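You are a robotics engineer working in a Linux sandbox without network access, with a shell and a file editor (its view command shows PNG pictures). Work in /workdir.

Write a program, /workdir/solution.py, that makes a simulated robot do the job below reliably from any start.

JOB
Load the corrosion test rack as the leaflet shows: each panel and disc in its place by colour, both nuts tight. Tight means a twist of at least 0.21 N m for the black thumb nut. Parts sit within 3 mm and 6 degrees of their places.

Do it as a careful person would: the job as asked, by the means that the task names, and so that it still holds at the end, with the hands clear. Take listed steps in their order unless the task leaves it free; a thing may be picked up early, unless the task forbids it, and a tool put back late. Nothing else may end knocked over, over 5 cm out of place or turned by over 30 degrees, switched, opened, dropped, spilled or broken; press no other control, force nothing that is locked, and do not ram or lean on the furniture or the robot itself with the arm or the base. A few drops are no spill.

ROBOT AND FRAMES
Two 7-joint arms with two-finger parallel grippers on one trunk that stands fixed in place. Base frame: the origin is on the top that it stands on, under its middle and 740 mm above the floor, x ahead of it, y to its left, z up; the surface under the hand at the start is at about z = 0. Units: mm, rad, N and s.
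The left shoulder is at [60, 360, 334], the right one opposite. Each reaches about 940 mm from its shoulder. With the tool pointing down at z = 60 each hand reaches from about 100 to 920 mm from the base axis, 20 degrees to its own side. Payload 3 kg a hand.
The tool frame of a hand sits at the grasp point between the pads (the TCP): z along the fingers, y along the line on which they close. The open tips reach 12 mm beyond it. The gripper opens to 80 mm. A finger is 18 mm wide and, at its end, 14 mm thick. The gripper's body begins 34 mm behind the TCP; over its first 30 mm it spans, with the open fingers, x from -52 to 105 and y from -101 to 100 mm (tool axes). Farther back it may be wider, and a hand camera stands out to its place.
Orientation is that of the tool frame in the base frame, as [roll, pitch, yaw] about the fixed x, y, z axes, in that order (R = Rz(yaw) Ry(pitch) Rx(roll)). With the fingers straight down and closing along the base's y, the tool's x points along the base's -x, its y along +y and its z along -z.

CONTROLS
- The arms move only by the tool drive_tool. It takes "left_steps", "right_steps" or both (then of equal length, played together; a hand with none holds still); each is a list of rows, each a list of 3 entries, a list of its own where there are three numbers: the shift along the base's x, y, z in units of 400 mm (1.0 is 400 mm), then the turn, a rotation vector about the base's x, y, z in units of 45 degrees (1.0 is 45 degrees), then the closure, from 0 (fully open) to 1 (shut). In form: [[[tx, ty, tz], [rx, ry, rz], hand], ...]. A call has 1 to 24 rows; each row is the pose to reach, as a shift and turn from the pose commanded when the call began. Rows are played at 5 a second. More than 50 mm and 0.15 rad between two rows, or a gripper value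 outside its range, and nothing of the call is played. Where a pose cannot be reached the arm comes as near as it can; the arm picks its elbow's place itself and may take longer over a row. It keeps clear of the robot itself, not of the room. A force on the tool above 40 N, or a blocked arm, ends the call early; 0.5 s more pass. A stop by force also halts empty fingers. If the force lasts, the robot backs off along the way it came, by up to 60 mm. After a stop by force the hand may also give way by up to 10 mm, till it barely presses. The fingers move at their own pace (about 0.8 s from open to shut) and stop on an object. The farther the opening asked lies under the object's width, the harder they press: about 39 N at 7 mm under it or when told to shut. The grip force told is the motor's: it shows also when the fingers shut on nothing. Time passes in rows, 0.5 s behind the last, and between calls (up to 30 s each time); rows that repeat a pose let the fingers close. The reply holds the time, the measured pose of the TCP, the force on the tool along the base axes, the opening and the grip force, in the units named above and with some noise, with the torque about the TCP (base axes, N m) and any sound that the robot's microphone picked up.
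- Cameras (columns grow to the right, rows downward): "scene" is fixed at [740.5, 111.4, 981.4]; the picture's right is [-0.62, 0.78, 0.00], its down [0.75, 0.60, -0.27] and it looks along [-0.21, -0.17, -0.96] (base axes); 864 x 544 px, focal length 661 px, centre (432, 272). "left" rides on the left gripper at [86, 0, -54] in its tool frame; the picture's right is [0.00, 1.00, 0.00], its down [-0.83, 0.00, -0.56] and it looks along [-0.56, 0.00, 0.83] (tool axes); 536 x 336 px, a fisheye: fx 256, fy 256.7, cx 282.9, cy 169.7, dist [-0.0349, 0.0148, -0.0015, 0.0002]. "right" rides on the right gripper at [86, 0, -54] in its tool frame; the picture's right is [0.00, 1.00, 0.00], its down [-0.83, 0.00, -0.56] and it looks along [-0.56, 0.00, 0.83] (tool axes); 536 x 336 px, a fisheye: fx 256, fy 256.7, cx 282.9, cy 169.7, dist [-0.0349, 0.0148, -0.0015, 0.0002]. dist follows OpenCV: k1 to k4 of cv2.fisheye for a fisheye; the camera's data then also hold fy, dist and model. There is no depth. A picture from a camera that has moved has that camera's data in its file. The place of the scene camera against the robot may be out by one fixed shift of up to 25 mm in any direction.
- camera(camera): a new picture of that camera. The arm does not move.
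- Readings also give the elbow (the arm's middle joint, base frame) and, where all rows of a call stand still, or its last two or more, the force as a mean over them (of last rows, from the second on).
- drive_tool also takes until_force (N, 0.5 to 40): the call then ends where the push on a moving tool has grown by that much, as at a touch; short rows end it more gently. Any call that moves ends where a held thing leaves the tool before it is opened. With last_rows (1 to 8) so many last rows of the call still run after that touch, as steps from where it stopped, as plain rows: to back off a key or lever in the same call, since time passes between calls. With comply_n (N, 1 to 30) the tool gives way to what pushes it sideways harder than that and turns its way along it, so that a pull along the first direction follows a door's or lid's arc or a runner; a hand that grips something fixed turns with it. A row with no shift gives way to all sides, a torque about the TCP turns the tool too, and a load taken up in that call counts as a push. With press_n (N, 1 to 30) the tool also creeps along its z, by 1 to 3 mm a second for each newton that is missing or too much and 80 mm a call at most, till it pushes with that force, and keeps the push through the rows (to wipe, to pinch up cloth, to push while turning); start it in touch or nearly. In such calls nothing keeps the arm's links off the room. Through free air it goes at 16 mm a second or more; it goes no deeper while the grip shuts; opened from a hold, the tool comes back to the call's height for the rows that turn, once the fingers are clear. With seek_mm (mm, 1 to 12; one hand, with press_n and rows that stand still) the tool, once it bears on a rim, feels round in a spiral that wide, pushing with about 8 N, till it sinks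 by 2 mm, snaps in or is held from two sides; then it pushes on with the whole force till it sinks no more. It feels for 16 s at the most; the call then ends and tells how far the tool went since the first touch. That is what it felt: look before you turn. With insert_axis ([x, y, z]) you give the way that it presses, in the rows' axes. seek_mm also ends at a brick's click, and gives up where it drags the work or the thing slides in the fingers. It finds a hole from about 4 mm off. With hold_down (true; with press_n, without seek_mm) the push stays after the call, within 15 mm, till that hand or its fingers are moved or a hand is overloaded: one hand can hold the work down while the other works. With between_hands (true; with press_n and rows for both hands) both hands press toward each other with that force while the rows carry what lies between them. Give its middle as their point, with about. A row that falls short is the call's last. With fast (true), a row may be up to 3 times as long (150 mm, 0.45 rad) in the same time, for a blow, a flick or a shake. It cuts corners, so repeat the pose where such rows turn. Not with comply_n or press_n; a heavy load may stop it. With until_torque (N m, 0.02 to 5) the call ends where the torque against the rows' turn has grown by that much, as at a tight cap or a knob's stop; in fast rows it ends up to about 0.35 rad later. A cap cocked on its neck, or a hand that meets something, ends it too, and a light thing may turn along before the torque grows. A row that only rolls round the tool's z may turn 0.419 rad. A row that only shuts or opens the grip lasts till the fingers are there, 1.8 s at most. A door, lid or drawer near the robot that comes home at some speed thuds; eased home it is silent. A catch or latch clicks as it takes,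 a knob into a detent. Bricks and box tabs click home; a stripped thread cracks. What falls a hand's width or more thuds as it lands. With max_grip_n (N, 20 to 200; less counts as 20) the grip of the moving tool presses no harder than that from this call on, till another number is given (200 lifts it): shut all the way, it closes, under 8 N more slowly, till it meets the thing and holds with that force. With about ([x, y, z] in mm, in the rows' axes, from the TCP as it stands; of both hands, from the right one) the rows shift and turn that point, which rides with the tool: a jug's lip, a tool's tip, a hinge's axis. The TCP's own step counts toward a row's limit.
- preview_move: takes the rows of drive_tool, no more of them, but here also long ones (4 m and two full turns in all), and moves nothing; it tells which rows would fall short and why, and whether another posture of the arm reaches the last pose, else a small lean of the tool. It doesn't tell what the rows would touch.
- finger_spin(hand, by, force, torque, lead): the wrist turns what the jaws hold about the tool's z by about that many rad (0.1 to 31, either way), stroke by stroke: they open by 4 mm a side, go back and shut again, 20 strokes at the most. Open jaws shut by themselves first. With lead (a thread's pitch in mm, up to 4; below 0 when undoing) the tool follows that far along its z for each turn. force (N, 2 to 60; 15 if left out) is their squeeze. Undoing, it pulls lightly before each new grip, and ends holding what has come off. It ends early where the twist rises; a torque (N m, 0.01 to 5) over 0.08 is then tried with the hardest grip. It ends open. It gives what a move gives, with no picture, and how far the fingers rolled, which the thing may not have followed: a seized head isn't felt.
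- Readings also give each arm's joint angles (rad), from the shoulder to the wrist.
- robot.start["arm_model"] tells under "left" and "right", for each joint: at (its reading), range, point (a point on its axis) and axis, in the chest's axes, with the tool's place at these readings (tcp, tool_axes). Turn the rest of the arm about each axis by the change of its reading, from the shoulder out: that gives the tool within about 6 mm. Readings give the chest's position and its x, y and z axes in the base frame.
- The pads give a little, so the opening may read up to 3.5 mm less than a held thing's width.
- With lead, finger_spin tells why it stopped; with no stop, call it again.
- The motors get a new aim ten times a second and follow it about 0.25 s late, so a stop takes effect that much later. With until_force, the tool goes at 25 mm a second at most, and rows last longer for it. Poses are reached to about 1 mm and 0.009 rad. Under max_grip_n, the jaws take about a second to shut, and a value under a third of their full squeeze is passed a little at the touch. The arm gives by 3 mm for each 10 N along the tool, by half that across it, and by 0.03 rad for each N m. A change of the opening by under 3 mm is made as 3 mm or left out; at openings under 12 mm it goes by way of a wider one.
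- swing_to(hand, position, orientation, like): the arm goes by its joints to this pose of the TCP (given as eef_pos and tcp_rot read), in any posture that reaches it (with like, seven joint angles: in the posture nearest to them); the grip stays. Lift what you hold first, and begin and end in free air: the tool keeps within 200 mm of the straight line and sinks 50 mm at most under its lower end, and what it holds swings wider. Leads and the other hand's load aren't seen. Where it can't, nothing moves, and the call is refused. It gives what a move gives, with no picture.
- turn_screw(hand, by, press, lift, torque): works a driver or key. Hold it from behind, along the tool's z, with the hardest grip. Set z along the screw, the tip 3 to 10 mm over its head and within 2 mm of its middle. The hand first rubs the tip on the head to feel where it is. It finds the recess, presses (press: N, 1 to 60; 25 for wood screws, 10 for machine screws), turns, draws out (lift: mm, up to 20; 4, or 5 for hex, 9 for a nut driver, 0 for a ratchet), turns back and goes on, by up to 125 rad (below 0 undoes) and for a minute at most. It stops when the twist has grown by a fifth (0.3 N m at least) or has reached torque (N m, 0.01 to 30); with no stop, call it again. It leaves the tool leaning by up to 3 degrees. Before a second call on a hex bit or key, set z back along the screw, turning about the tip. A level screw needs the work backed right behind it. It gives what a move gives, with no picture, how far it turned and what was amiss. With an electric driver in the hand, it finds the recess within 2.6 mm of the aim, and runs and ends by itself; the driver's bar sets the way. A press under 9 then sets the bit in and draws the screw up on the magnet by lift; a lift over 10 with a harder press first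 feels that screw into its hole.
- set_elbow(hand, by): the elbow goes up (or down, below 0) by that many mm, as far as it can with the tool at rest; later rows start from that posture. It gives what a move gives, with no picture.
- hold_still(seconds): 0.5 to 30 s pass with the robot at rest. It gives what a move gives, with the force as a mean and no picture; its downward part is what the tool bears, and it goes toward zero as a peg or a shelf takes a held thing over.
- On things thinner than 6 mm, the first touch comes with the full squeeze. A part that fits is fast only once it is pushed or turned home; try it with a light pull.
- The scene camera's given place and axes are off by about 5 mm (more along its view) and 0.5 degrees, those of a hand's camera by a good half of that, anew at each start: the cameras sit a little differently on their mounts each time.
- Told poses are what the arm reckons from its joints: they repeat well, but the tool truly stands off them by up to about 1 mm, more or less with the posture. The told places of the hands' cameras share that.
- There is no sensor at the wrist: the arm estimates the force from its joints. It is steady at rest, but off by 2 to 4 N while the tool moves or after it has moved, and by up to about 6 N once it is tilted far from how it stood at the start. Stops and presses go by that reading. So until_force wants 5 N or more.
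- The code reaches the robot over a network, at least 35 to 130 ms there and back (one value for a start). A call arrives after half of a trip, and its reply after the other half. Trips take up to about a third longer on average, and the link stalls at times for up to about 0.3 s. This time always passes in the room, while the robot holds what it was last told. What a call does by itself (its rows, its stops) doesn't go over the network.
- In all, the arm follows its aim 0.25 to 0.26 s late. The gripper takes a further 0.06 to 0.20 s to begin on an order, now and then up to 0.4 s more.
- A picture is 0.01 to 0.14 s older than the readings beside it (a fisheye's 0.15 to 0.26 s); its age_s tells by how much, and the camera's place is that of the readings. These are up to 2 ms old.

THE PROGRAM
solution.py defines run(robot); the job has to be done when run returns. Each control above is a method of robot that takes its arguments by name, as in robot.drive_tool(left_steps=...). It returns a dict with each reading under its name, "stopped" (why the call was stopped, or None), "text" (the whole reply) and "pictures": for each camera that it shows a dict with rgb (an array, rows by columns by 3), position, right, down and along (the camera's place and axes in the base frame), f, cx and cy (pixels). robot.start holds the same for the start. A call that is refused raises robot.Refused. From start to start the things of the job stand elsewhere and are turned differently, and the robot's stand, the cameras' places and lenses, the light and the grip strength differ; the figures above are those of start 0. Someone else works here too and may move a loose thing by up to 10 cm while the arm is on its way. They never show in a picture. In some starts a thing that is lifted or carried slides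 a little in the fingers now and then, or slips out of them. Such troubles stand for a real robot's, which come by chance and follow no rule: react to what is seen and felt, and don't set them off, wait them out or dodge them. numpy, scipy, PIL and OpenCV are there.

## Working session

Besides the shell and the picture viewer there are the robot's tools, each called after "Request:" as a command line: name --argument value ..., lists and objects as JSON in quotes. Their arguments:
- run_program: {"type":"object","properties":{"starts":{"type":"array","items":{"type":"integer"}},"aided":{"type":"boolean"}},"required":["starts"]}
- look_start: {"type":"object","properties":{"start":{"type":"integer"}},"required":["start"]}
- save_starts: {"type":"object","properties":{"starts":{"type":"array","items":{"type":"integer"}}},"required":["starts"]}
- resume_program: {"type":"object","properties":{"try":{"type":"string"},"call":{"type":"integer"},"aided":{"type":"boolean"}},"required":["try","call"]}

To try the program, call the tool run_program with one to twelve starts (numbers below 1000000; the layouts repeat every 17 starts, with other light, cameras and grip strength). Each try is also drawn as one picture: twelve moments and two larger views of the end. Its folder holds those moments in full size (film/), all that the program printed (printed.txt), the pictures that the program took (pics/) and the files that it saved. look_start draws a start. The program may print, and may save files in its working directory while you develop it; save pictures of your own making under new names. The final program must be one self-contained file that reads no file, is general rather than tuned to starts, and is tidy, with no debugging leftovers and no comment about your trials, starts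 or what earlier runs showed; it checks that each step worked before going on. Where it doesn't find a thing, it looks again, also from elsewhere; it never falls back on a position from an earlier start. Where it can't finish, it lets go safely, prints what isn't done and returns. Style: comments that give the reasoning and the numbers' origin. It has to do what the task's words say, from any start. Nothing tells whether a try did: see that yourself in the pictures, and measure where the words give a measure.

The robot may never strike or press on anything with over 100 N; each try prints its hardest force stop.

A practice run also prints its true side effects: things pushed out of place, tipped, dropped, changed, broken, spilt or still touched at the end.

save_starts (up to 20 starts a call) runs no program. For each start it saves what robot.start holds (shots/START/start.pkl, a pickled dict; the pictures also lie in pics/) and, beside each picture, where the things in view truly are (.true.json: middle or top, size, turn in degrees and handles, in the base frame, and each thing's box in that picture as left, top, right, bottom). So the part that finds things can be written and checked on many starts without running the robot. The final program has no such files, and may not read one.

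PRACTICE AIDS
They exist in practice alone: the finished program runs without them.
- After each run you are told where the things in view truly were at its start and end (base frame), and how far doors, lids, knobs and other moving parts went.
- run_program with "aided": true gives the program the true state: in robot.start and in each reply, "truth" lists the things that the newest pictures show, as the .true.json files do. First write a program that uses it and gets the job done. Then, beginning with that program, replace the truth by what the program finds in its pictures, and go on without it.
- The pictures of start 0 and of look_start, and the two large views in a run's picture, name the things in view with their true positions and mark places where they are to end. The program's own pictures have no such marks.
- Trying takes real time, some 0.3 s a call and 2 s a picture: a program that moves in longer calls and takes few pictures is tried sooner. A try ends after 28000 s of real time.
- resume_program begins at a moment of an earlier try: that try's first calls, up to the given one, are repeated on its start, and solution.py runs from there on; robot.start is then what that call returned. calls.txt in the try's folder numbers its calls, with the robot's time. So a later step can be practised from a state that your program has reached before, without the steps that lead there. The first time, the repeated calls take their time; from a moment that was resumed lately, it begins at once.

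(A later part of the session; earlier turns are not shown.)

```bash
cd /workdir && cat src/h_job.py
```

```text
# ---------------------------------------------------------------- the job

# Out to the side and above the leaflet, where a hand is in the way of neither the other one nor its view.
PARKS = {"right": (380, -520, 330), "left": (380, 600, 330)}
# The force reading is off by up to 4 N in motion, and the loose rack slides from about 30 N on.
TOUCH, PUSH = 9, 8
# The jaws open this much beyond a part's width to let go of it.
RELEASE = 8
# The task asks for 0.21 N m. Measurements scatter by 0.06 N m, so two of them have to show a margin:
# the larger one if the grip is strong enough for that.
TIGHT, AMPLY_TIGHT = 0.25, 0.33


class Mishap(Exception):
    """A step went wrong in a way that a new attempt may mend. A part that went astray is near place."""

    def __init__(self, text, place=None):
        super().__init__(text)
        self.place = place


class Hopeless(Exception):
    """The job can't be finished."""


class Job:
    def __init__(self, robot):
        self.robot = robot
        self.arms = [Arm(robot, side) for side in PARKS]
        mat = find_mat([View(picture) for picture in robot.start["pictures"].values()])
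        self.bench = Bench(mat, [arm.shoulder for arm in self.arms])
        self.todo, self.done = list(leaflet_steps()), []
        self.parked = set()
        self.shunned = []   # tool poses at which a hand met something unseen
        self.denied = []    # places of the wrist to which the robot has found no way since the last move
        self.confirmed = None   # the part that was last found again where a doubtful picture had shown it

    # ---- getting about

    def other(self, arm):
        return self.arms[arm is self.arms[0]]

    def arms_for(self, place):
        """Both arms, first the one that has the place nearer to mid reach."""
        return sorted(self.arms, key=lambda arm: abs(np.linalg.norm((place - arm.shoulder)[:2]) - 420))

    def route(self, arm, goal, *then):
        """Poses that take a hand to goal over all that stands on the table, if it can go on through then; or None."""
        wrist = apply(goal, WRIST)
        if (any(np.linalg.norm(twist_to(goal, bad) * [1, 1, 1, 40, 40, 40]) < 20 for bad in self.shunned)
                or sum(who is arm and np.linalg.norm(wrist - place) < 20 for who, place in self.denied) > 3):
            return None
        if self.other(arm).held is None:
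            self.park(self.other(arm))
        if arm.wound:
            self.free(arm)
        paths = (arm.course(goal, height) for height in (self.bench.top() + 15, 290))
        path = next((path for path in paths
                     if all(distance(self.bench.walls, apply(pose, arm.bulk)).min() > 8 for pose in path[1:-1])), None)
        if path is None or arm.reaches([*path, *then]):
            return path
        stuck = all(who is not arm for who, _ in self.denied) and not arm.reaches(path[:1])
        self.denied.append((arm, wrist))
        if stuck:
            self.free(arm)
            return self.route(arm, goal, *then)
        return None

    def free(self, arm):
        """Swing a twisted or stuck arm back into its plain posture, high over the table: it may sink by 50 mm in that.

        An arm that is stretched, or has joints in line, can't go straight up; a step aside frees it.
        """
        space, height = Space(self.bench), self.bench.top() + 90
        for aside in sorted(grid(60, 30), key=np.linalg.norm):
            start = shift(*aside) @ arm.aim
            path = [start, raised(start, max(0, height - arm.lowest(start)))]
            clear = not aside.any() or space.passable([arm.aim, start], arm.gap, 3)
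            if clear and arm.reaches(path) and not arm.move(*path):
                out = unit(self.bench.within(start[:3, 3], 0, (50, -400), (200, 400)) - arm.shoulder)
                place = np.r_[arm.shoulder[:2] + 500 * unit(out[:2]), 380]
                arm.swing(tool(place, arm.bearing(place) + arm.mid_roll))
                break
        self.parked.discard(arm)
        self.check_grip(arm)

    def follow(self, arm, *poses, **options):
        self.parked.discard(arm)
        self.denied = []
        stopped = arm.move(*poses, **options)
        self.check_grip(arm)
        if stopped:
            self.shunned.append(poses[-1])
            raise Mishap(f"the {arm.side} hand was stopped on its way")

    def travel(self, arm, path):
        self.follow(arm, *path)
        arm.tuck()

    def park(self, arm):
        if arm in self.parked:
            return
        goal = tool(self.bench.within(PARKS[arm.side], 190, (-np.inf, FENCES[0]), (np.inf, FENCES[1])))
        for stuck in (arm.wound, True):
            if stuck:
                self.free(arm)
            if not arm.move(*arm.course(goal, 290)):
                arm.tuck()
                self.parked.add(arm)
                return
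        raise Hopeless(f"the {arm.side} hand can't get out of the way")

    # ---- looking

    def look(self, arm):
        view = arm.look()
        view.bench = self.bench
        return view

    def view_of(self, arm, target, span, yaw, lean, unlike=()):
        """A picture of target from span mm away, with the tool about at that yaw and lean; None out of reach.

        It is taken from another side than the views in unlike.
        """
        space = Space(self.bench)
        changes = sorted(itertools.product(range(-180, 180, 15), (0, -10, -20, 12, 24), (0, 80)),
                         key=lambda change: np.abs(change) @ [1 / 30, 1 / 10, 1 / 40])
        for more_yaw, more_lean, more_span in changes:
            pose = tool((0, 0, 0), yaw + more_yaw, lean + more_lean)
            camera = pose @ arm.camera
            pose = shift(*(target - camera[:3, 3] - (span + more_span) * camera[:3, 2])) @ pose
            too_low = max(0, self.bench.top() + 15 - arm.lowest(pose))
            pose = shift(*(camera[:3, 2] * too_low / camera[2, 2])) @ pose
            new = all(angle((pose @ arm.camera)[:3, 3] - target, view.eye - target) > 25 for view in unlike)
            path = new and arm.room(pose) > 0.15 and space.body_clear(pose, 25) and self.route(arm, pose)
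            if path:
                self.travel(arm, path)
                return self.look(arm)
        return None

    def views_round(self, target, span, yaws=None, lean=5):
        """Pictures of target from two sides, by the arm that holds something, else the better one that can."""
        views = []
        for arm in [arm for arm in self.arms if arm.held is not None] or self.arms_for(target):
            for yaw in yaws or [arm.bearing(target) + arm.mid_roll + roll for roll in (-55, 55)]:
                view = self.view_of(arm, target, span, yaw, lean, views)
                if not view:
                    break
                views.append(view)
                if len(views) > 1:
                    return views
        return views

    def sweep(self, arm, yaw, lean):
        """Pictures of the arm's half of the table, from its end to the middle."""
        side, mat = np.sign(arm.shoulder[1]), self.bench.mat.pose
        views = [self.view_of(arm, apply(mat, (20, side * v, 0)), 380, heading(mat[:3, 0]) + yaw, lean)
                 for v in (430, 250, 70)]
        return [view for view in views if view]

    def survey(self):
        """Look over the table, calibrate both hand cameras on the rack, and list the parts."""
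        bench, views = self.bench, []
        for arm in self.arms:
            # The panels on the left would be edge-on from straight above, so that half is seen aslant.
            seen = self.sweep(arm, *((0, 24) if arm.side == "right" else (180, 12)))
            if not views:
                self.locate_rack(seen[-1:])
            side = np.sign(arm.shoulder[1])
            middle = arm.bearing(bench.rack.place) + arm.mid_roll
            close = [self.view_of(arm, bench.rack.place + 40 * Z, 200, middle + side * roll, lean)
                     for roll, lean in ((70, 20), (-20, -10), (-110, 10))]
            close = [view for view in close if view]
            arm.mount, rack = calibrate(bench.rack, close)
            if agreement(rack, close) < RACK_SURE:
                self.locate_rack(close)
                arm.mount, rack = calibrate(bench.rack, close)
            bench.rack = rack.at(levelled(rack.pose))
            arm.cast = bench.cast(seen + close)
            for view in seen + close:
                view.pose, view.cast = view.told @ arm.mount, arm.cast
            views += seen + close
        bench.lay_out(find_flat(bench.mat, views, 36, 3)[0].pose)
        self.take_stock(views)
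        for yaw in (90, -90):
            if self.missing():
                views += [view for arm in self.arms for view in self.sweep(arm, yaw, 10)]
                self.take_stock(views)

    def locate_rack(self, views=()):
        """Find the rack, which may have been moved by 100 mm; in more pictures if these don't show it."""
        bench = self.bench
        rack, seen = find_flat(bench.rack, views, 130, 9, bench.loose)
        if seen < RACK_SURE:
            rack, seen = find_flat(bench.rack, self.views_round(bench.rack.place, 330), 150, 45, bench.loose)
        if seen < RACK_SEEN:
            raise Hopeless("the rack isn't found")
        bench.rack = rack

    def track_rack(self, views, *hiding):
        """Follow the rack, which slides by some millimetres as parts go in; tells whether the views show it."""
        others = [*hiding, *self.bench.parts()]
        rack = slide(self.bench.rack, views, grid(7, 1), others)[0]
        rack = fit(rack, views, prior(np.eye(4), (5, 5, 0.7), (0.15, 0.15, 2)), others)
        if agreement(rack, views, others) < RACK_SEEN:
            return False
        self.bench.rack = rack.at(levelled(rack.pose))
        return True

    def missing(self):
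        """How many parts of each kind and colour are still needed, but neither listed nor held."""
        needed = Counter((seat.part.kind, seat.part.colour) for seat in self.todo)
        held = [arm.held for arm in self.arms if arm.held is not None]
        return needed - Counter((part.kind, part.colour) for part in self.bench.loose + held)

    def take_stock(self, views, *area):
        """List the missing parts that the views show: coloured and large ones first, which no other resembles."""
        bench, missing = self.bench, self.missing()
        if missing and not any(holder.name == "white cup" for holder in bench.holders):
            missing[CUP, "white"] = 1
        for kind, colour in sorted(missing, key=lambda key: (key[1] not in HUES, -key[0].half)):
            count = missing[kind, colour]
            for part, like in find_parts(kind, colour, count, views, bench, *area)[:count + 2]:
                if kind is CUP and like > SURE:
                    bench.holders.append(part)
                    break
                if self.missing()[kind, colour]:
                    # Outside a holder, only close pictures tell well how a part lies and which way up it is.
                    plain = kind.reversible and part.tilt < 5 and like > SURE and not area
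                    closer = None if plain and part.held_up else self.inspect(part)
                    if closer or plain:
                        bench.add(closer or part)

    def inspect(self, part, taken=()):
        """The part as close pictures from two sides show it, with those already taken; None if they don't."""
        if part.kind is TUBE and 45 < part.tilt < 135:
            # A low look at each end tells which of them is open.
            views = self.views_round(part.place, 170, [heading(part.axis) + yaw for yaw in (15, 165)], lean=-18)
        else:
            views = self.views_round(part.place, 170)
        found = find_parts(part.kind, part.colour, 1, [*views, *taken], self.bench, part.place, 1.5 * part.kind.reach)
        if not found or found[0][1] < SEEN:
            return None
        part = found[0][0]
        return part.at(part.pose @ turn(Y, 180)) if part.kind is TUBE and gaping(part, views) < 0 else part

    def search(self, place):
        """Look for the missing parts as far round a place as they are moved, or mostly roll."""
        place = self.bench.within(np.r_[place[:2], MAT_TOP], 60)
        self.take_stock(self.views_round(place, 340), place, 230)

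    # ---- picking up

    def choices(self, seat):
        """The loose parts for the seat, first those that stand upright."""
        wanted = seat.part.kind, seat.part.colour
        for yaw in (None, 0, 120, -120):
            if yaw is not None:
                self.take_stock([view for arm in self.arms for view in self.sweep(arm, yaw, 15)])
            parts = [part for part in self.bench.loose if (part.kind, part.colour) == wanted]
            if parts:
                return sorted(parts, key=lambda part: part.tilt > 20)
        raise Hopeless(f"no {seat.part.name} is to be found")

    def seat_for(self, part):
        return next(seat for seat in self.todo if seat.part.kind is part.kind)

    def plans(self, part, seat, shifting=True, instead=None):
        """(arm, grasp, steepest): first the grasps in which the part can go straight to its seat.

        Then those from which it can be set down more upright, and with shifting those that just get
        it out of an awkward place; steepest is the tilt which it is then to stay under. A panel
        can't be stood up on the mat, so it is passed to the other hand. The part may be imagined instead of another.
        """
        space, spots = Space(self.bench, instead or part), free_spots(self.bench, part.place, instead or part)
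        options = grasps(self.arms_for(part.place), part)

        def onward(arm, grasp, steepest):
            held, grip = grasp.held, grasp.grip
            if steepest is None:
                return self.seatings(arm, held, grip.width, seat, space)
            if part.kind is PANEL:
                return self.passings(arm, held, space)
            return self.set_downs(arm, held, grip.width, spots, steepest, space)

        aims = [None, part.tilt - 10] + [part.tilt + 25] * shifting
        for steepest, (margin, deep) in itertools.product(aims, ((4, True), (4, False), (1.5, False))):
            dead_ends = set()
            for arm, grasp in options:
                way_on = arm, tuple(np.round(grasp.held.axis, 1)), grasp.grip
                fitting = grasp.grip is part.kind.grips[0] and angle(grasp.held.axis, -Z) < part.kind.askew
                if way_on in dead_ends or steepest is None and not fitting:
                    continue
                grasp = space.admit(grasp, margin, deep)
                if grasp and min(arm.room(grasp.pose), arm.room(raised(grasp.pose, 130))) > 0.1:
                    if next(onward(arm, grasp, steepest), None):
                        yield arm, grasp, steepest
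                    else:
                        dead_ends.add(way_on)

    def seatings(self, arm, held, width, seat, space):
        """The tool poses with the held part in its seat, each with that in which it is about to enter."""
< truncated lines 305-473 >
...eak
        else:
            raise Mishap(f"the hands can't pass the {giver.held.name}")
        taker.opening = grasp.opening
        self.travel(taker, path)
        taken = not taker.move(grasp.pose, pace=8, until_force=TOUCH) and self.pinch(taker, grasp)
        if not taken:
            taker.move(path[-1])
            raise Mishap(f"the other hand missed the {giver.held.name}")
        self.let_go(giver, -giver.pose[:3, 2], 70)
        return taker

    # ---- fitting

    def sight(self, arm):
        """One picture for how the part lies in the fingers and where the rack is; tells whether that was seen."""
        view = self.look(arm)
        held = arm.held.at(arm.pose @ arm.held.pose)
        # Between flat pads it can slide along them and turn about the line on which they close.
        # A panel is edge-on and shows none of that.
        free = int(held.kind is not PANEL)
        slips = free * np.array([x * arm.pose[:3, 0] + z * arm.pose[:3, 2]
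                                 for x in range(-6, 7) for z in np.arange(-4, sinkage(arm.held))])
        tries = [slide(held.at(arm.pose @ turn(Y, degrees) @ arm.held.pose), [view], slips)
                 for degrees in range(-24 * free, 24 * free + 1, 4)]
        known = prior(arm.pose, (0.1 + 2 * free, 0.5, 0.1 + 2 * free), (1, 0.1 + 4 * free, 1))
        tries = [fit(start, [view], known) for start in (held, max(tries, key=score)[0])]
        stayed, slid = (agreement(part, [view]) for part in tries)
        held = tries[int(slid > stayed + 0.04)]
        arm.held = held.at(inv(arm.pose) @ held.pose)
        return self.track_rack([view], held)

    def insert(self, arm, seat):
        """Bring the held part over its seat, lower it in, and leave the hand there."""
        for attempt in range(4):
            for pose, over in self.seatings(arm, arm.held, arm.width, seat, Space(self.bench)):
                near = np.linalg.norm(twist_to(arm.aim, over) * [1, 1, 1, 60, 60, 60]) < 40 and not arm.wound
                path = [over] if near else self.route(arm, over)
                if path:
                    break
            else:
                raise Mishap(f"the hand can't bring the {seat.name}")
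            self.travel(arm, path)
            if not self.sight(arm):
                self.locate_rack()
            elif self.lower(arm, seat, pose, attempt):
                return
        raise Mishap(f"the {seat.name} won't go in")

    def lower(self, arm, seat, planned, attempt):
        """Feel the held part into its seat, and tell whether it went in; if not, the hand backs out."""
        goal = self.bench.rack.pose @ seat.part.pose
        axis, is_panel = goal[:3, 2], seat.part.kind is PANEL
        spin = min((turn(Z, degrees) for degrees in range(0, 360, 180 if is_panel else 1)),
                   key=lambda spin: np.linalg.norm(twist_to(planned, goal @ spin @ inv(arm.held.pose))[3:]))

        def at(entry):
            return goal @ entry @ spin @ inv(arm.held.pose)

        def short_of(entry):
            return (arm.pose - at(entry))[:3, 3] @ axis

        def sunk():
            return seat.way - short_of(np.eye(4))

        def feel(entry, pace, force=TOUCH):
            stopped = arm.move(at(entry), pace=pace, until_force=force)
            self.check_grip(arm)
            return stopped

        def seek(width):
            arm.drive([arm.aim] * 3, press_n=PUSH, seek_mm=width, insert_axis=(-axis).tolist())
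            self.check_grip(arm)

        def gauge():
            """Find out how far a panel has slid in the fingers, by where its corner meets the top beside the slot."""
            self.follow(arm, at(shift(5) @ seat.entry(-sinkage(arm.held))), pace=10)
            feel(shift(5) @ seat.entry(15), 2.5)
            arm.held = arm.held.at(arm.held.pose @ shift(z=-short_of(seat.entry(0))))
            self.follow(arm, at(shift(5) @ seat.entry(-5)), pace=10)

        def hop():
            """The slot is 1.1 mm wider than the panel is thick. Rubbing round for it would turn the
            panel between the pads, so the corner hops across till it goes down unhindered."""
            for aside in map(shift, (0, 0.8, -0.8, 1.6, -1.6, 2.4, -2.4)):
                self.follow(arm, at(aside @ seat.entry(-5)), pace=10)
                if not feel(aside @ seat.entry(7), 2.5) or short_of(seat.entry(4)) < 0:
                    # Along to the slot's end and a little beyond, upright against it, and back to the middle.
                    for inset, degrees in ((-2 - attempt, 14), (-2 - attempt, 0), (0, 0)):
                        feel(aside @ seat.entry(7, inset, degrees), 3, 2 * TOUCH)
                    feel(aside @ end, 4)
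                    return

        height = Space(self.bench).lowest(at(np.eye(4)), axis, seat, arm.width + RELEASE)
        if height is None:
            return False
        end = shift(z=height or -1.5)
        if is_panel:
            # Where less of it is left between the pads they give more, by up to a millimetre.
            if attempt or arm.gap < arm.width - 0.4:
                gauge()
            if not feel(seat.entry(-5), 5):
                hop()
        else:
            self.follow(arm, at(seat.entry(-3)), pace=10)
            feel(end, 5)
            # The tube leans in its socket, so its mouth follows the funnel's spiral by some millimetres.
            if sunk() < seat.least:
                seek((6 if seat.part.kind is FUNNEL else 4) + attempt)
            # A stud widens 21 mm under its tip. A disc tips off that step by itself, a spacer may stay on it.
            if seat.part.kind is SPACER and seat.least < sunk() < 25:
                seek(2)
        if sunk() < seat.least:
            self.follow(arm, shift(*((max(sunk(), 0) + 10) * axis)) @ arm.aim, pace=10)
            return False
        return True

    def tighten(self, arm, seat):
        """Run the nut down its stud, and twist it on until it is measured to be tight."""
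        place, grip = apply(arm.pose, arm.held.place), NUT.grips[0]
        over = (grip.frame[2, 3] + grip.deepest) * Z
        down = np.r_[place[:2], seat.part.place[2]] + over
        arm.held = None
        arm.jaws(arm.width + RELEASE + 4)
        arm.move(tool(place + over, heading(-arm.aim[:3, 0])))
        series = 0
        for _ in range(8):
            # It has five turns to go, of 1.5 mm each, and a call lasts for some three.
            arm.note(self.robot.finger_spin(hand=arm.side, by=31, lead=1.5, force=15, torque=AMPLY_TIGHT))
            arm.aim = arm.pose
            if arm.reply["stopped"] or arm.pose[2, 3] < down[2] - 2:
                # That stop goes by a reading which errs widely in motion, so it proves nothing.
                twist, series = self.wrench(arm, down), series + 1
                if twist > TIGHT:
                    print(f"The {seat.name} is tight: it withstands {twist:.2f} N m.")
                    return
                if series > 3:
                    break
        print(f"Not done: the {seat.name} couldn't be measured to be tight.")

    def wrench(self, arm, place):
        """Twist the nut at place on with the hardest grip; returns the torque that it twice withstood.

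        The pads slip on the 12 ribs, and bite twice as well at one of each 30 degrees as on average:
        0.33 N m with the weakest grip, 0.7 with the strongest. So the strokes step through two ribs.
        """
        arm.unroll()
        twists = [0.0]
        for yaw in heading(-arm.aim[:3, 0]) + np.arange(30, -30, -5):
            arm.move(tool(place, yaw))
            arm.jaws(0)
            arm.drive([arm.aim @ turn(Z, degrees) for degrees in (2, 4, 6, 6)])
            # The reading is off by 0.1 N m or more after each move, but stays so while only the jaws open.
            loaded = arm.torque
            arm.jaws(arm.width + RELEASE + 4)
            arm.drive([arm.aim] * 2)
            twists = sorted([*twists, loaded - arm.torque])
            if twists[-2] > AMPLY_TIGHT:
                break
        return twists[-2]

    def standing(self, seat, views):
        """The seat's part as the views show it, there or stuck higher up; its likeness, and whether it is home."""
        self.track_rack(views, seat.part.at(self.bench.rack.pose @ seat.part.pose))
        part = seat.part.at(self.bench.rack.pose @ seat.settled.pose)
        others = [thing for thing in self.bench.things() if not np.allclose(thing.pose, part.pose)]
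        tries = [slide(part, views, shifts, others)[0]
                 for shifts in (grid(1, 1), np.arange(0, seat.way + 5)[:, None] * part.axis)]
        tries = [fit(start, views, prior(np.eye(4), (1, 1, 1.5), (2, 2, 2)), others) for start in tries]
        low, high = (likeness(seen, views, others) for seen in tries)
        seen, like = (tries[1], high) if high > low + 0.1 else (tries[0], low)
        # The task allows 3 mm and 6 degrees; the pictures err by a millimetre or so.
        return seen, like, (seen.place - part.place) @ part.axis < 3.5 and angle(seen.axis, part.axis) < 6

    def check_seat(self, arm, seat):
        """See that the part has stayed where it was let go, and has sunk all the way."""
        place = apply(self.bench.rack.pose, seat.part.place)
        views = [] if seat.part.kind is PANEL else [self.look(arm)]
        seen, like, home = self.standing(seat, views)
        if like < SEEN or not home:
            seen, like, home = self.standing(seat, views + self.views_round(place, 170))
        # It was felt to go in, so a poor likeness alone doesn't prove it gone.
        if like > LIKELY and home:
            return
        if seat.part.kind is NUT and like > LIKELY:
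            raise Hopeless(f"the {seat.name} is tight before it is down")
        if like > SEEN:
            self.bench.add(seen)
        raise Mishap(f"the {seat.name} isn't home", place)

    # ---- the steps

    def recover(self, mishap, seat):
        """Empty the hands and find what went astray; tells whether it has fallen home by itself."""
        for arm in self.arms:
            if arm.held is not None:
                self.set_down(arm)
        if mishap.place is not None and self.missing():
            place = apply(self.bench.rack.pose, seat.part.place)
            if seat is self.todo[0] and np.linalg.norm((place - mishap.place)[:2]) < 40:
                seen, like, home = self.standing(seat, self.views_round(place, 170))
                if like > SEEN:
                    if home and seat.part.kind is not NUT:
                        return True
                    self.bench.add(seen)
            if self.missing():
                self.search(mishap.place)
        return False

    def persist(self, step, seat):
        """Try a step again and again until it tells that it is done."""
        mishap = None
        for _ in range(12):
            try:
                if mishap and self.recover(mishap, seat):
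                    return
                mishap = None
                if step(seat):
                    return
            except Mishap as new:
                print(f"Trying again: {new}.")
                mishap = new if new.place is not None or not mishap else mishap
        raise Hopeless(f"the {seat.name} failed time and again")

    def make_room(self, seat):
        """Move one part out of the way that the panels would shut in; tells whether none is left."""
        bench = self.bench
        panels = [later.settled for later in self.todo if later.part.kind is PANEL]
        for part in bench.loose:
            if not part.held_up and bench.rack.distance(part.place, 130) < 130:
                bench.fitted = panels
                shut_in = not any(self.plans(part, self.seat_for(part)))
                bench.fitted = []
                picked = shut_in and self.pick(part, self.seat_for(part))
                if picked:
                    self.set_down(picked[0])
                    return False
        return True

    def fill(self, seat):
        """Fit a part in the seat, or only stand it up first; tells whether it is fitted."""
        picked = next(filter(None, (self.pick(part, seat) for part in self.choices(seat))), None)
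        if not picked:
            for part in self.choices(seat):
                self.push_clear(part, seat)
            if not self.shunned:
                raise Hopeless(f"no hand can take the {seat.part.name} where it lies")
            self.shunned = []
            raise Mishap(f"only ways to the {seat.part.name} are left on which a hand was stopped")
        arm, steepest = picked
        if steepest is not None:
            if seat.part.kind is not PANEL:
                self.set_down(arm, steepest)
                return False
            arm = self.hand_over(arm)
        self.insert(arm, seat)
        if seat.part.kind is NUT:
            self.tighten(arm, seat)
        self.let_go(arm, (self.bench.rack.pose @ seat.part.pose)[:3, 2])
        self.check_seat(arm, seat)
        return True

    def review(self):
        """Put back on the list what later work has unseated; the nuts hold all that is on the studs."""
        views = self.views_round(self.bench.rack.place + 70 * Z, 250)
        for seat in list(self.done):
            if seat.part.kind in (PANEL, TUBE, FUNNEL):
                _, like, home = self.standing(seat, views)
                if like < LIKELY or like > SEEN and not home:
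                    self.bench.fitted.remove(seat.settled)
                    self.done.remove(seat)
                    self.todo.append(seat)

    def work_off(self):
        while self.todo:
            self.persist(self.fill, self.todo[0])
            self.done.append(self.todo.pop(0))
            self.bench.fitted.append(self.done[-1].settled)

    def run(self):
        self.survey()
        self.persist(self.make_room, self.todo[0])
        self.work_off()
        self.review()
        self.work_off()

    def leave(self):
        """Let go of what is still held, on the mat or else just over the nearest top, and take the hands away."""
        for arm in self.arms:
            if arm.held is not None:
                with suppress(Mishap, Hopeless):
                    self.set_down(arm)
            if arm.held is not None:
                arm.move(raised(arm.aim, -arm.aim[2, 3]), pace=5, until_force=TOUCH)
                self.let_go(arm, Z)
            # They may still be shut on something that is fitted.
            arm.jaws(arm.gap + RELEASE)
        for arm in self.arms:
            with suppress(Hopeless):
                self.park(arm)


def run(robot):
    job = Job(robot)
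    try:
        job.run()
        print("All parts are seen in their places.")
    except Exception as trouble:    # whatever has ended the job, the hands have to let go
        print(f"Stopped: {trouble}. Not done: {', '.join(seat.name for seat in job.todo) or 'the last look'}.")
    job.leave()
```

```bash
cd /workdir && sed -n 300,478p src/h_job.py
```

```text
                    else:
                        dead_ends.add(way_on)

    def seatings(self, arm, held, width, seat, space):
        """The tool poses with the held part in its seat, each with that in which it is about to enter."""
        goal = self.bench.rack.pose @ seat.part.pose
        for pose in placings(arm, held, goal, self.bench.rack.place):
            entering, over = (goal @ seat.entry(depth) @ inv(goal) @ pose for depth in (7, -max(10, sinkage(held))))
            if (space.lowest(pose, goal[:3, 2], seat, width + RELEASE) is not None and space.body_clear(entering, 4)
                    and min(arm.room(pose), arm.room(raised(over, 20))) > 0.1):
                yield pose, over

    def set_downs(self, arm, held, width, spots, steepest, space):
        for spot in spots:
            for pose, rest in settings(arm, held, spot, steepest):
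                if (space.body_clear(pose, 4) and space.fingers_clear(raised(pose, 0.5), width + RELEASE, 3)
                        and rest.distance(space.points).min() > 8
                        and min(arm.room(pose), arm.room(raised(pose, 130))) > 0.1):
                    yield pose, rest

    def passings(self, arm, held, space):
        taker = self.other(arm)
        for pose, grasp in meetings(arm, taker, held):
            if all(hand.room(at @ shift(z=-back)) > 0.15 and space.body_clear(at @ shift(z=-back), 15)
                   for hand, at in ((arm, pose), (taker, grasp.pose)) for back in (0, 70)):
                yield pose, grasp

    def recognise(self, part, views, listed):
        """The part as these last pictures show it, to about half a millimetre; it replaces the one listed."""
        self.bench.loose.remove(listed)
        others = self.bench.things()
        seen, like = settle(slide(part, views, grid(7, 1), others)[0], views, others)
        # Its colour is known by now, so clear edges will do: those of an empty place have a support below 0.2.
        if like < (LIKELY if listed is self.confirmed else SEEN) and agreement(seen, views, others) < 0.55:
            self.confirmed = self.inspect(part, views)
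            if self.confirmed:
                self.bench.add(self.confirmed)
                raise Mishap(f"the {part.name} doesn't lie as was thought")
            raise Mishap(f"the {part.name} is no longer where it was", part.place)
        self.bench.add(seen)
        return seen

    def pick(self, part, seat):
        """Take a part; returns the arm and the tilt under which the part has to be set down first, if at all.

        Returns None where no hand can take it.
        """
        # The hand that is about to take a panel sees it edge-on, so that is looked at beforehand.
        if part.kind is PANEL:
            part = self.recognise(part, self.views_round(part.place, 170), part)
        for arm, grasp, steepest in self.plans(part, seat):
            path = self.route(arm, grasp.above(45), grasp.pose)
            if path:
                break
        else:
            return None
        arm.opening = grasp.opening
        self.travel(arm, path)
        if part.kind is not PANEL:
            part = self.recognise(grasp.part, [self.look(arm)], part)
            grasp = Grasp(part, part.pose @ inv(grasp.held.pose), grasp.grip, grasp.opening)
        self.bench.loose.remove(part)

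        # On a thin part that lies flat every tenth counts, so there the fingertips feel for the top.
        tips = make_fingers(grasp.opening).at(grasp.pose).skin(10)
        feel = 3 * ((tips[:, 2] - self.bench.floor(tips)).min() < 2 and np.ptp(part.rim()[:, 2]) < 8)
        stopped = (arm.move(grasp.above(22), pace=25)
                   or arm.move(grasp.above(-feel), pace=3 if feel else 6, until_force=TOUCH))
        if stopped and arm.pose[2, 3] > grasp.pose[2, 3] + max(2.5, grasp.spare):
            self.shunned.append(path[-1])
            arm.move(grasp.above(45))
            raise Mishap(f"the fingers met something above the {part.name}", part.place)
        if not self.pinch(arm, grasp):
            arm.move(grasp.above(45))
            raise Mishap(f"the jaws didn't shut on the {part.name}", part.place)
        self.follow(arm, grasp.above(30), pace=12)
        return arm, steepest

    def pushes(self, part, seat):
        """(arm, start, way) for the pushes that bring a part to where a hand can take it."""
        space = Space(self.bench, part)
        for way, moved in ways_out(self.bench, part):
            for arm, start in shoves(self.arms_for(part.place), part, way):
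                end = shift(*way) @ start
                poses = [raised(start, 70), start, end, raised(end, 70)]
                if space.passable(poses, 0, 1) and min(map(arm.room, poses)) > 0.1:
                    if any(self.plans(moved, seat, instead=part)):
                        yield arm, start, way + 3 * unit(way)
                    break

    def push_clear(self, part, seat):
        """Push a part out of a place where the fingers can't get round it; it has to be found anew after that."""
        for arm, start, way in self.pushes(part, seat):
            path = self.route(arm, raised(start, 70), start, shift(*way) @ start)
            if path:
                arm.opening = 0.0
                self.travel(arm, path)
                self.bench.loose.remove(part)
                # The fingertips feel for the top, and go along just above it.
                arm.move(raised(start, -3), pace=5, until_force=TOUCH)
                if arm.pose[2, 3] < start[2, 3] + 1:
                    start = raised(start, arm.pose[2, 3] + 1.5 - start[2, 3])
                    arm.move(start)
                    arm.move(shift(*way) @ start, pace=5, until_force=TOUCH)
                    arm.move(shift(*(-3 * unit(way))) @ arm.aim)
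                else:
                    self.shunned.append(path[-1])
                arm.move(raised(arm.aim, 70), pace=15)
                raise Mishap(f"the {part.name} had to be pushed clear", part.place + way)

    def pinch(self, arm, grasp):
        """Shut the jaws, and tell whether they have the part; if not, they open again."""
        arm.jaws(0, max_grip_n=grasp.part.kind.squeeze)
        # The pads give by up to 3.5 mm, and shut on nothing the jaws read 0.
        if not max(grasp.grip.width - 4.5, 1.5) < arm.gap < grasp.grip.width + 1.3:
            arm.jaws(grasp.opening)
            return False
        # The jaws draw the part to their middle; along the pads it stays as it was met.
        missed = inv(arm.pose) @ grasp.pose
        missed[1, 3] = 0
        arm.held, arm.width = Part(grasp.part.kind, grasp.part.colour, missed @ grasp.held.pose), arm.gap
        return True

    def check_grip(self, arm):
        if arm.held is not None and arm.gap < max(arm.width - 3, arm.width / 2):
            name, arm.held = arm.held.name, None
            arm.jaws(30)
            raise Mishap(f"the {name} slipped out of the fingers", arm.pose[:3, 3])

    def let_go(self, arm, axis, by=45):
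        arm.held = None
        arm.jaws(arm.width + RELEASE)
        arm.drive([arm.aim] * 2)
        arm.move(shift(*(by * axis)) @ arm.aim, pace=15)

    def set_down(self, arm, steepest=181):
        """Put the held part on a free spot of the mat, and see how it has come to rest."""
        space, spots, prospects = Space(self.bench), free_spots(self.bench, arm.pose[:3, 3]), {}

        def promising(option):
            rest = option[1]
            way = *np.round(rest.place / 40), *np.round(2 * rest.axis)
            if way not in prospects:
                prospects[way] = any(self.plans(rest, self.seat_for(rest), shifting=False))
            return prospects[way] and rest.distance(space.points).min() > 22

        # Best so that a hand can bring it on from there, with room for a finger all round.
        first, second = (self.set_downs(arm, arm.held, arm.width, spots, steepest, space) for _ in range(2))
        for pose, rest in itertools.islice(itertools.chain(filter(promising, first), second), 80):
            path = self.route(arm, raised(pose, 20), pose)
            if path:
                break
        else:
            raise Hopeless(f"there is no place to put the {arm.held.name} down")
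        self.travel(arm, path)
        arm.move(raised(pose, -2), pace=4, until_force=6)
        self.check_grip(arm)
        # A panel that topples lies on the lower finger, which has to be drawn out lengthwise.
        self.let_go(arm, -arm.pose[:3, 2] if rest.kind is PANEL else Z)
        part = self.inspect(rest)
        if part is None:
            raise Mishap(f"the {rest.name} didn't stay where it was put", rest.place)
        self.bench.add(part)

    def hand_over(self, giver):
        """Pass the held part to the other hand, which takes it as it is to be fitted; returns that arm."""
        taker = self.other(giver)
        for pose, grasp in itertools.islice(self.passings(giver, giver.held, Space(self.bench)), 12):
            path = self.route(giver, pose)
            if path:
                self.travel(giver, path)
                path = self.route(taker, grasp.pose @ shift(z=-70), grasp.pose)
                if path:
                    break
        else:
            raise Mishap(f"the hands can't pass the {giver.held.name}")
        taker.opening = grasp.opening
        self.travel(taker, path)
        taken = not taker.move(grasp.pose, pace=8, until_force=TOUCH) and self.pinch(taker, grasp)
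```

```bash
cd /workdir && cat src/g_plan.py && cat np2.py && cat dev/resume.py && cat exp/e34.py
```

```text
# ---------------------------------------------------------------- choosing grasps
# The functions here list tool poses, the best first. What costs time to check is left to Space.

@dataclass(eq=False)
class Grasp:
    part: Part              # turned so that its frame's top is the end that is gripped
    pose: np.ndarray        # the tool's
    grip: Grip
    opening: float = 0.0    # of the jaws on the way in

    @property
    def held(self):
        return self.part.at(inv(self.pose) @ self.part.pose)

    @property
    def spare(self):
        """By how much the tool may stay behind this pose, and still have enough of the part between the pads."""
        place = inv(self.pose) @ self.part.pose @ self.grip.frame
        return self.grip.shallowest + self.grip.by_the_top * abs(place[2, 2]) - place[2, 3]

    def above(self, height):
        """The tool on its way in or out, which is the steepest one along the pads."""
        closing = self.pose[:3, 1]
        return shift(*(height * unit(Z - closing[2] * closing))) @ self.pose


def lean_of(pose):
    return angle(pose[:3, 2], -Z)


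def sinkage(held):
    """How far a held part may slide down and still be held: its top then lies 2 mm over the fingertips."""
    return 10 - held.rim()[:, 2].min()


def strain(arm, pose):
    """How awkward a pose is for an arm: a lean of 20 degrees counts like a roll of 90 from the middle."""
    return lean_of(pose) / 20 + (arm.posture(pose)[6] / 90) ** 2


def by_cost(options):
    return [option for option, _ in sorted(options, key=score)]


def grasps(arms, part):
    """(arm, grasp) for the ways to pinch a part from above, other things being equal with the first of the arms.

    The hand meets the table beyond a lean of about 50 degrees.
    """
    options = []
    askews = np.arange(-90, 91, 7.5) if part.kind.reversible else np.arange(-180, 180, 7.5)
    # The line on which the jaws close may slope as much as the part leans out of its rest.
    steepest = 0.2 + np.sin(np.radians(min(abs(part.tilt - tilt) for tilt in (0, *part.kind.tilts))))
    for n, grip in enumerate(part.kind.grips):
        hands = [grip.frame @ turn(Y, askew) @ DOWN @ shift(z=-grip.deepest) for askew in askews]
        for turned, (askew, hand) in itertools.product(part.turns(), zip(askews, hands)):
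            pose = turned.pose @ hand
            slope = abs(pose[2, 1])
            if pose[2, 2] < -np.cos(np.radians(53)) and (slope < steepest or part.kind is PANEL):
                cost = abs(askew) / 12 + 15 * slope + 4 * n
                options += [((arm, Grasp(turned, pose, grip)), cost + strain(arm, pose) + 2 * k)
                            for k, arm in enumerate(arms)]
    return by_cost(options)


def placings(arm, held, pose, towards):
    """The tool poses that bring a held part to pose, best those in which the camera looks towards a point."""
    options = []
    for spin in held.spins():
        at = pose @ spin @ inv(held.pose)
        if lean_of(at) < 66:
            away = angle(-at[:3, 0] * [1, 1, 0], (towards - at[:3, 3]) * [1, 1, 0])
            options.append((at, strain(arm, at) + away / 90))
    return by_cost(options)


def settings(arm, held, spot, steepest):
    """The tool poses that set a held part down over spot, each with the part as it then comes to rest.

    Only rests count that are tilted by less than steepest, the more upright the better.
    """
    kind, options = held.kind, []
    leans = [turn(Y, degrees) for degrees in range(-60, 61, 5)] + [turn(X, degrees) for degrees in (-42, 42)]
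    for leaning, rest in itertools.product(leans, rests(kind, held.colour)):
        part = held.at(leaning @ DOWN @ held.pose)
        off = abs(part.tilt - rest.tilt)
        if kind is PANEL:
            off = min(angle(part.pose[:3, 0], Z), angle(part.pose[:3, 0], -Z))
        if rest.steady and rest.tilt < steepest and off <= max(4, kind.righting):
            for yaw in range(0, 360, 15):
                over = shift(*spot) @ turn(Z, yaw)
                pose = over @ shift(*-part.place[:2], -part.rim()[:, 2].min()) @ leaning @ DOWN
                lying = rest.at(over @ turn(Z, heading(part.axis)) @ rest.pose)
                options.append(((pose, lying), strain(arm, pose) + off / 8 + rest.tilt / 10))
    return by_cost(options)


def meetings(giver, taker, held):
    """The ways to pass a held part on: the giver's pose, and the taker's grasp of it there.

    The hands point at each other and slope down alike, in front of the trunk and above the leaflet's top.
    """
    grip, options = held.kind.grips[0], []
    for turned in held.turns():
        take = turned.pose @ grip.frame @ DOWN @ shift(z=-grip.deepest)
        hands = [HAND.at(take), make_fingers(grip.width + 20).at(take)]
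        own = np.vstack([HAND.skin(10), make_fingers(held.kind.grips[-1].width).skin(5)])
        if angle(Z, take[:3, 2]) > 125 or distance(hands, own).min() < 4:
            continue
        ahead, up = unit(Z - take[:3, 2]), -unit(Z + take[:3, 2])
        between = shift(*held.place)
        between[:3, :3] = np.c_[ahead, np.cross(up, ahead), up]
        for x, y, yaw in itertools.product((480, 400, 560), (0, -100, 100), (0, -25, 25)):
            give = shift(x, y, 280) @ turn(Z, heading(taker.shoulder - giver.shoulder) + yaw) @ inv(between)
            grasp = Grasp(turned.at(give @ turned.pose), give @ take, grip, grip.width + 20)
            cost = strain(giver, give) + strain(taker, grasp.pose) + np.hypot(x - 480, y) / 200
            options.append(((give, grasp), cost))
    return by_cost(options)


def ways_out(bench, part):
    """The shifts by which a part can slide unhindered, the short ones first, each with the part as it then lies."""
    things, skin = bench.things(part), part.skin(4) + 1.5 * Z
    # It may touch something already, and its place is known to half a millimetre.
    tightest = min(0, distance(things, skin).min()) - 0.5
    for length, degrees in itertools.product((20, 40, 70, 110), range(0, 360, 15)):
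        way = length * (bench.rack.pose @ turn(Z, degrees))[:3, 0]
        floors = bench.floor(part.rim() + way)
        inland = np.allclose(bench.within(part.place + way, 50), part.place + way)
        if inland and np.ptp(floors) == 0 and distance(things, skin + spaced(0 * way, way, 4)[:, None]).min() > tightest:
            yield way, part.at(shift(*way[:2], floors[0] - part.rim()[:, 2].min()) @ part.pose)


def shoves(arms, part, way):
    """(arm, pose) for the shut fingertips 3 mm behind a part and 1.5 mm over its foot, about to push it along way."""
    frame, options = turn(Z, heading(way)), []
    rim = apply(inv(frame), part.rim())
    for yaw, lean in itertools.product(range(0, 360, 90), range(-40, 41, 5)):
        pose = tool((0, 0, 0), yaw, lean)
        P = make_fingers(0).at(pose).skin(3)
        lift = rim[:, 2].min() + 1.5 - P[:, 2].min()
        pushing, passing = (P[P[:, 2] + lift < rim[:, 2].max() + over] for over in (-0.5, 2))
        # A fingertip that slopes like a runner would ride over a flat part.
        if passing[:, 0].max() < pushing[:, 0].max() + 3:
            pose = frame @ shift(rim[:, 0].min() - 3 - passing[:, 0].max(), rim[:, 1].mean() - pushing[:, 1].mean(),
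                                 lift) @ pose
            options += [((arm, pose), strain(arm, pose) + 2 * k) for k, arm in enumerate(arms)]
    return by_cost(options)


class Space:
    """What a hand has to keep clear of: the large things as they are, the small ones as points on their skins."""

    def __init__(self, bench, but=None):
        plate, *fittings = bench.rack.solids
        # The sides of the mat and the plate are known to 3 mm only, their tops much better.
        tops = [Thing("top", [Block(2 * solid.half + [6, 6, 0], solid.at)], thing.pose)
                for thing, solid in ((bench.mat, bench.mat.solids[0]), (bench.rack, plate))]
        self.large = [bench.table, bench.fences, *bench.walls, *tops]
        small = [Thing("fittings", fittings, bench.rack.pose), *bench.holders, *bench.parts()]
        self.points = np.vstack([thing.skin(4) for thing in small if thing is not but])
        self.body = HAND.skin(40)

    def fingers_clear(self, pose, opening, margin):
        """The fingers may come as near as 0.7 mm to a top, since that is felt and does no harm."""
        fingers = make_fingers(opening).at(pose)
        return distance(self.large, fingers.skin(10)).min() > 0.7 and fingers.distance(self.points, 8).min() > margin

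    def body_clear(self, pose, margin):
        return (distance(self.large, apply(pose, self.body)).min() > margin
                and HAND.at(pose).distance(self.points, margin + 1).min() > margin)

    def admit(self, grasp, margin, deep):
        """The grasp as deep and with as wide an opening as there is room for; or None."""
        grip, wide = grasp.grip, 1 + 2.5 * margin
        spare = grip.shallowest - grip.deepest if deep else grasp.spare
        if self.body_clear(grasp.pose @ shift(z=-spare), wide) and HAND.distance(grasp.held.rim()).min() > 3:
            for back, play in itertools.product(np.arange(0, spare + 0.1, 0.75), (14, 8)):
                pose = grasp.pose @ shift(z=-back)
                if self.fingers_clear(pose, grip.width + play, margin) and self.body_clear(pose, wide):
                    return Grasp(grasp.part, pose, grip, grip.width + play)
        return None

    def passable(self, poses, opening, margin):
        """Whether the hand can go straight through the poses."""
        return all(self.body_clear(pose, 3 + margin) and self.fingers_clear(pose, opening, margin)
                   for A, B in zip(poses, poses[1:]) for pose in steps_between(A, B, 10, 1)[::-1])

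    def lowest(self, pose, axis, seat, opening):
        """How far up the axis from pose the hand has to stop on its way to a seat; None if that is too early."""
        for height in np.arange(0, seat.way - seat.least + 0.1, 2.0):
            at = shift(*(height * axis)) @ pose
            if self.body_clear(at, 4) and self.fingers_clear(at, opening, 0.5):
                return height
        return None


def free_spots(bench, near, but=None):
    """Places on the mat with the most room round them, the nearer the better."""
    P = bench.table_top(20, (-100, -320), (120, 320)).reshape(-1, 3) + MAT_TOP * Z
    things = [thing for thing in [bench.rack, *bench.holders, *bench.parts(), *bench.walls] if thing is not but]
    room = distance(things, P + 12 * Z, within=90)
    spots = []
    for spot in P[np.argsort(np.linalg.norm(P - near, axis=1) / 10 - room + 1e3 * (room < 35))]:
        if all(np.linalg.norm(spot - other) > 60 for other in spots):
            spots.append(spot)
    return spots[:4]
from np1 import *
for run,n,l in cases('041'):
    job=job_at(run,n); p=part_of(job,l); sp=Space(job.bench,p); why=Counter(); b=job.bench
    for arm,gr in grasps(job.arms[:1],p):
        if not sp.body_clear(gr.pose,6):
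            if distance(job.bench.walls[:1],apply(gr.pose,sp.body)).min()<6: k='leaflet'
            elif distance(sp.large,apply(gr.pose,sp.body)).min()<6: k='body-large'
            else: k='body-small'
        elif not sp.admit(gr,1.5,False): k='fingers'
        elif min(arm.room(gr.pose),arm.room(raised(gr.pose,130)))<=0.1: k='reach'
        else: k='onward'
        why[k]+=1
        R=inv(b.rack.pose)@gr.pose
        if p.kind is DISC and abs(R[1,1])>0.85 and lean_of(gr.pose)<25:
            d=[round(float(Thing('x',[s],gr.pose).distance(sp.points).min())) for s in HAND.solids]
            print(k,'closing',R[:3,1].round(2),'z',R[:3,2].round(2),'body',d,'leaflet',round(distance(job.bench.walls[:1],apply(gr.pose,sp.body)).min()),'fing',[round(float(make_fingers(54).at(gr.pose@shift(z=-bk)).distance(sp.points).min()),1) for bk in (0,6)],round(arm.room(gr.pose),2))
    print(run,n,p.name,apply(inv(b.rack.pose),p.place).round(),round(p.tilt),dict(why))


def restore(robot, run_name, n, hold=True):
    """a Job in the state that the picture call n (or the last before it) of an earlier run had"""
    import glob
    d = f'/workdir/runs/{run_name}'
    N = sorted(int(f.split('/s')[-1][:-4]) for f in glob.glob(d + '/s*.pkl'))
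    KINDS = {k.name: k for k in (PANEL, DISC, SPACER, NUT, TUBE, FUNNEL, CUP)}
    job = Job.__new__(Job); job.robot = robot
    pics = robot.start.get('pictures') or {}
    for side in PARKS:
        if side not in pics: pics[side] = robot.camera(camera=side)['pictures'][side]
    robot.start['pictures'] = pics
    job.arms = [Arm(robot, side) for side in PARKS]
    import os, types
    first = types.SimpleNamespace(start=pickle.load(open('/workdir/shots/0/start.pkl', 'rb')))
    for a in job.arms:
        b = Arm(first, a.side)
        for key in ('zero', 'pivots', 'axes', 'tool_at_zero', 'mid_roll', 'shoulder', 'other_shoulder'): setattr(a, key, getattr(b, key))
    for k in N:
        if k > n: break
        s = pickle.load(open(f'{d}/s{k:03d}.pkl', 'rb')); side = pickle.load(open(f'{d}/p{k:03d}.pkl', 'rb'))['side']
        arm = job.arms[side == 'left']; arm.mount, arm.cast = s['mount'], s['cast']
    b = job.bench = Bench(make_mat().at(s['mat']), [a.shoulder for a in job.arms]); b.rack = b.rack.at(s['rack'])
    b.loose = [Part(KINDS[k], c, T, h) for k, c, T, h in s['loose']]
    for name, T in s['holders']:
        if name == 'holder': b.holders.append(Thing('holder', [(PANEL if T[2, 3] > 30 else DISC).holder], T))
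        else: b.holders.append(Part(CUP, 'white', T))
    job.todo = list(leaflet_steps()); k = len(s['fitted']); job.done, job.todo = job.todo[:k], job.todo[k:]; b.fitted = [x.settled for x in job.done]
    job.parked, job.shunned, job.denied, job.confirmed = set(), [], [], None
    if s['held'] and hold:
        arm.held = Part(KINDS[s['held'][0]], s['held'][1], s['held'][2]); arm.width = arm.gap; arm.opening = 0.0
    return job
def advance(job):
    job.done.append(job.todo.pop(0)); job.bench.fitted.append(job.done[-1].settled)
def run(robot):
    try: experiment(Spy(robot))
    except Exception:
        log(traceback.format_exc()); _print(traceback.format_exc()[-700:])
def experiment(robot):
    t = robot.start['t']; log('>> t', t)
    job = restore(robot, *(('036_start104', 461) if t < 1200 else ('036_start113', 624)), hold=False)
    arm = job.arms[t < 1200]; seat = job.todo[0]; arm.width = 26.7; log('>> seat', seat.name)
    job.parked.add(job.other(arm))
    down = np.r_[arm.pose[:2, 3], seat.part.place[2] + 7]
    job.wrench(arm, down)
    job.let_go(arm, Z); job.check_seat(arm, seat); advance(job)
    job.work_off(); job.review(); job.leave()
```

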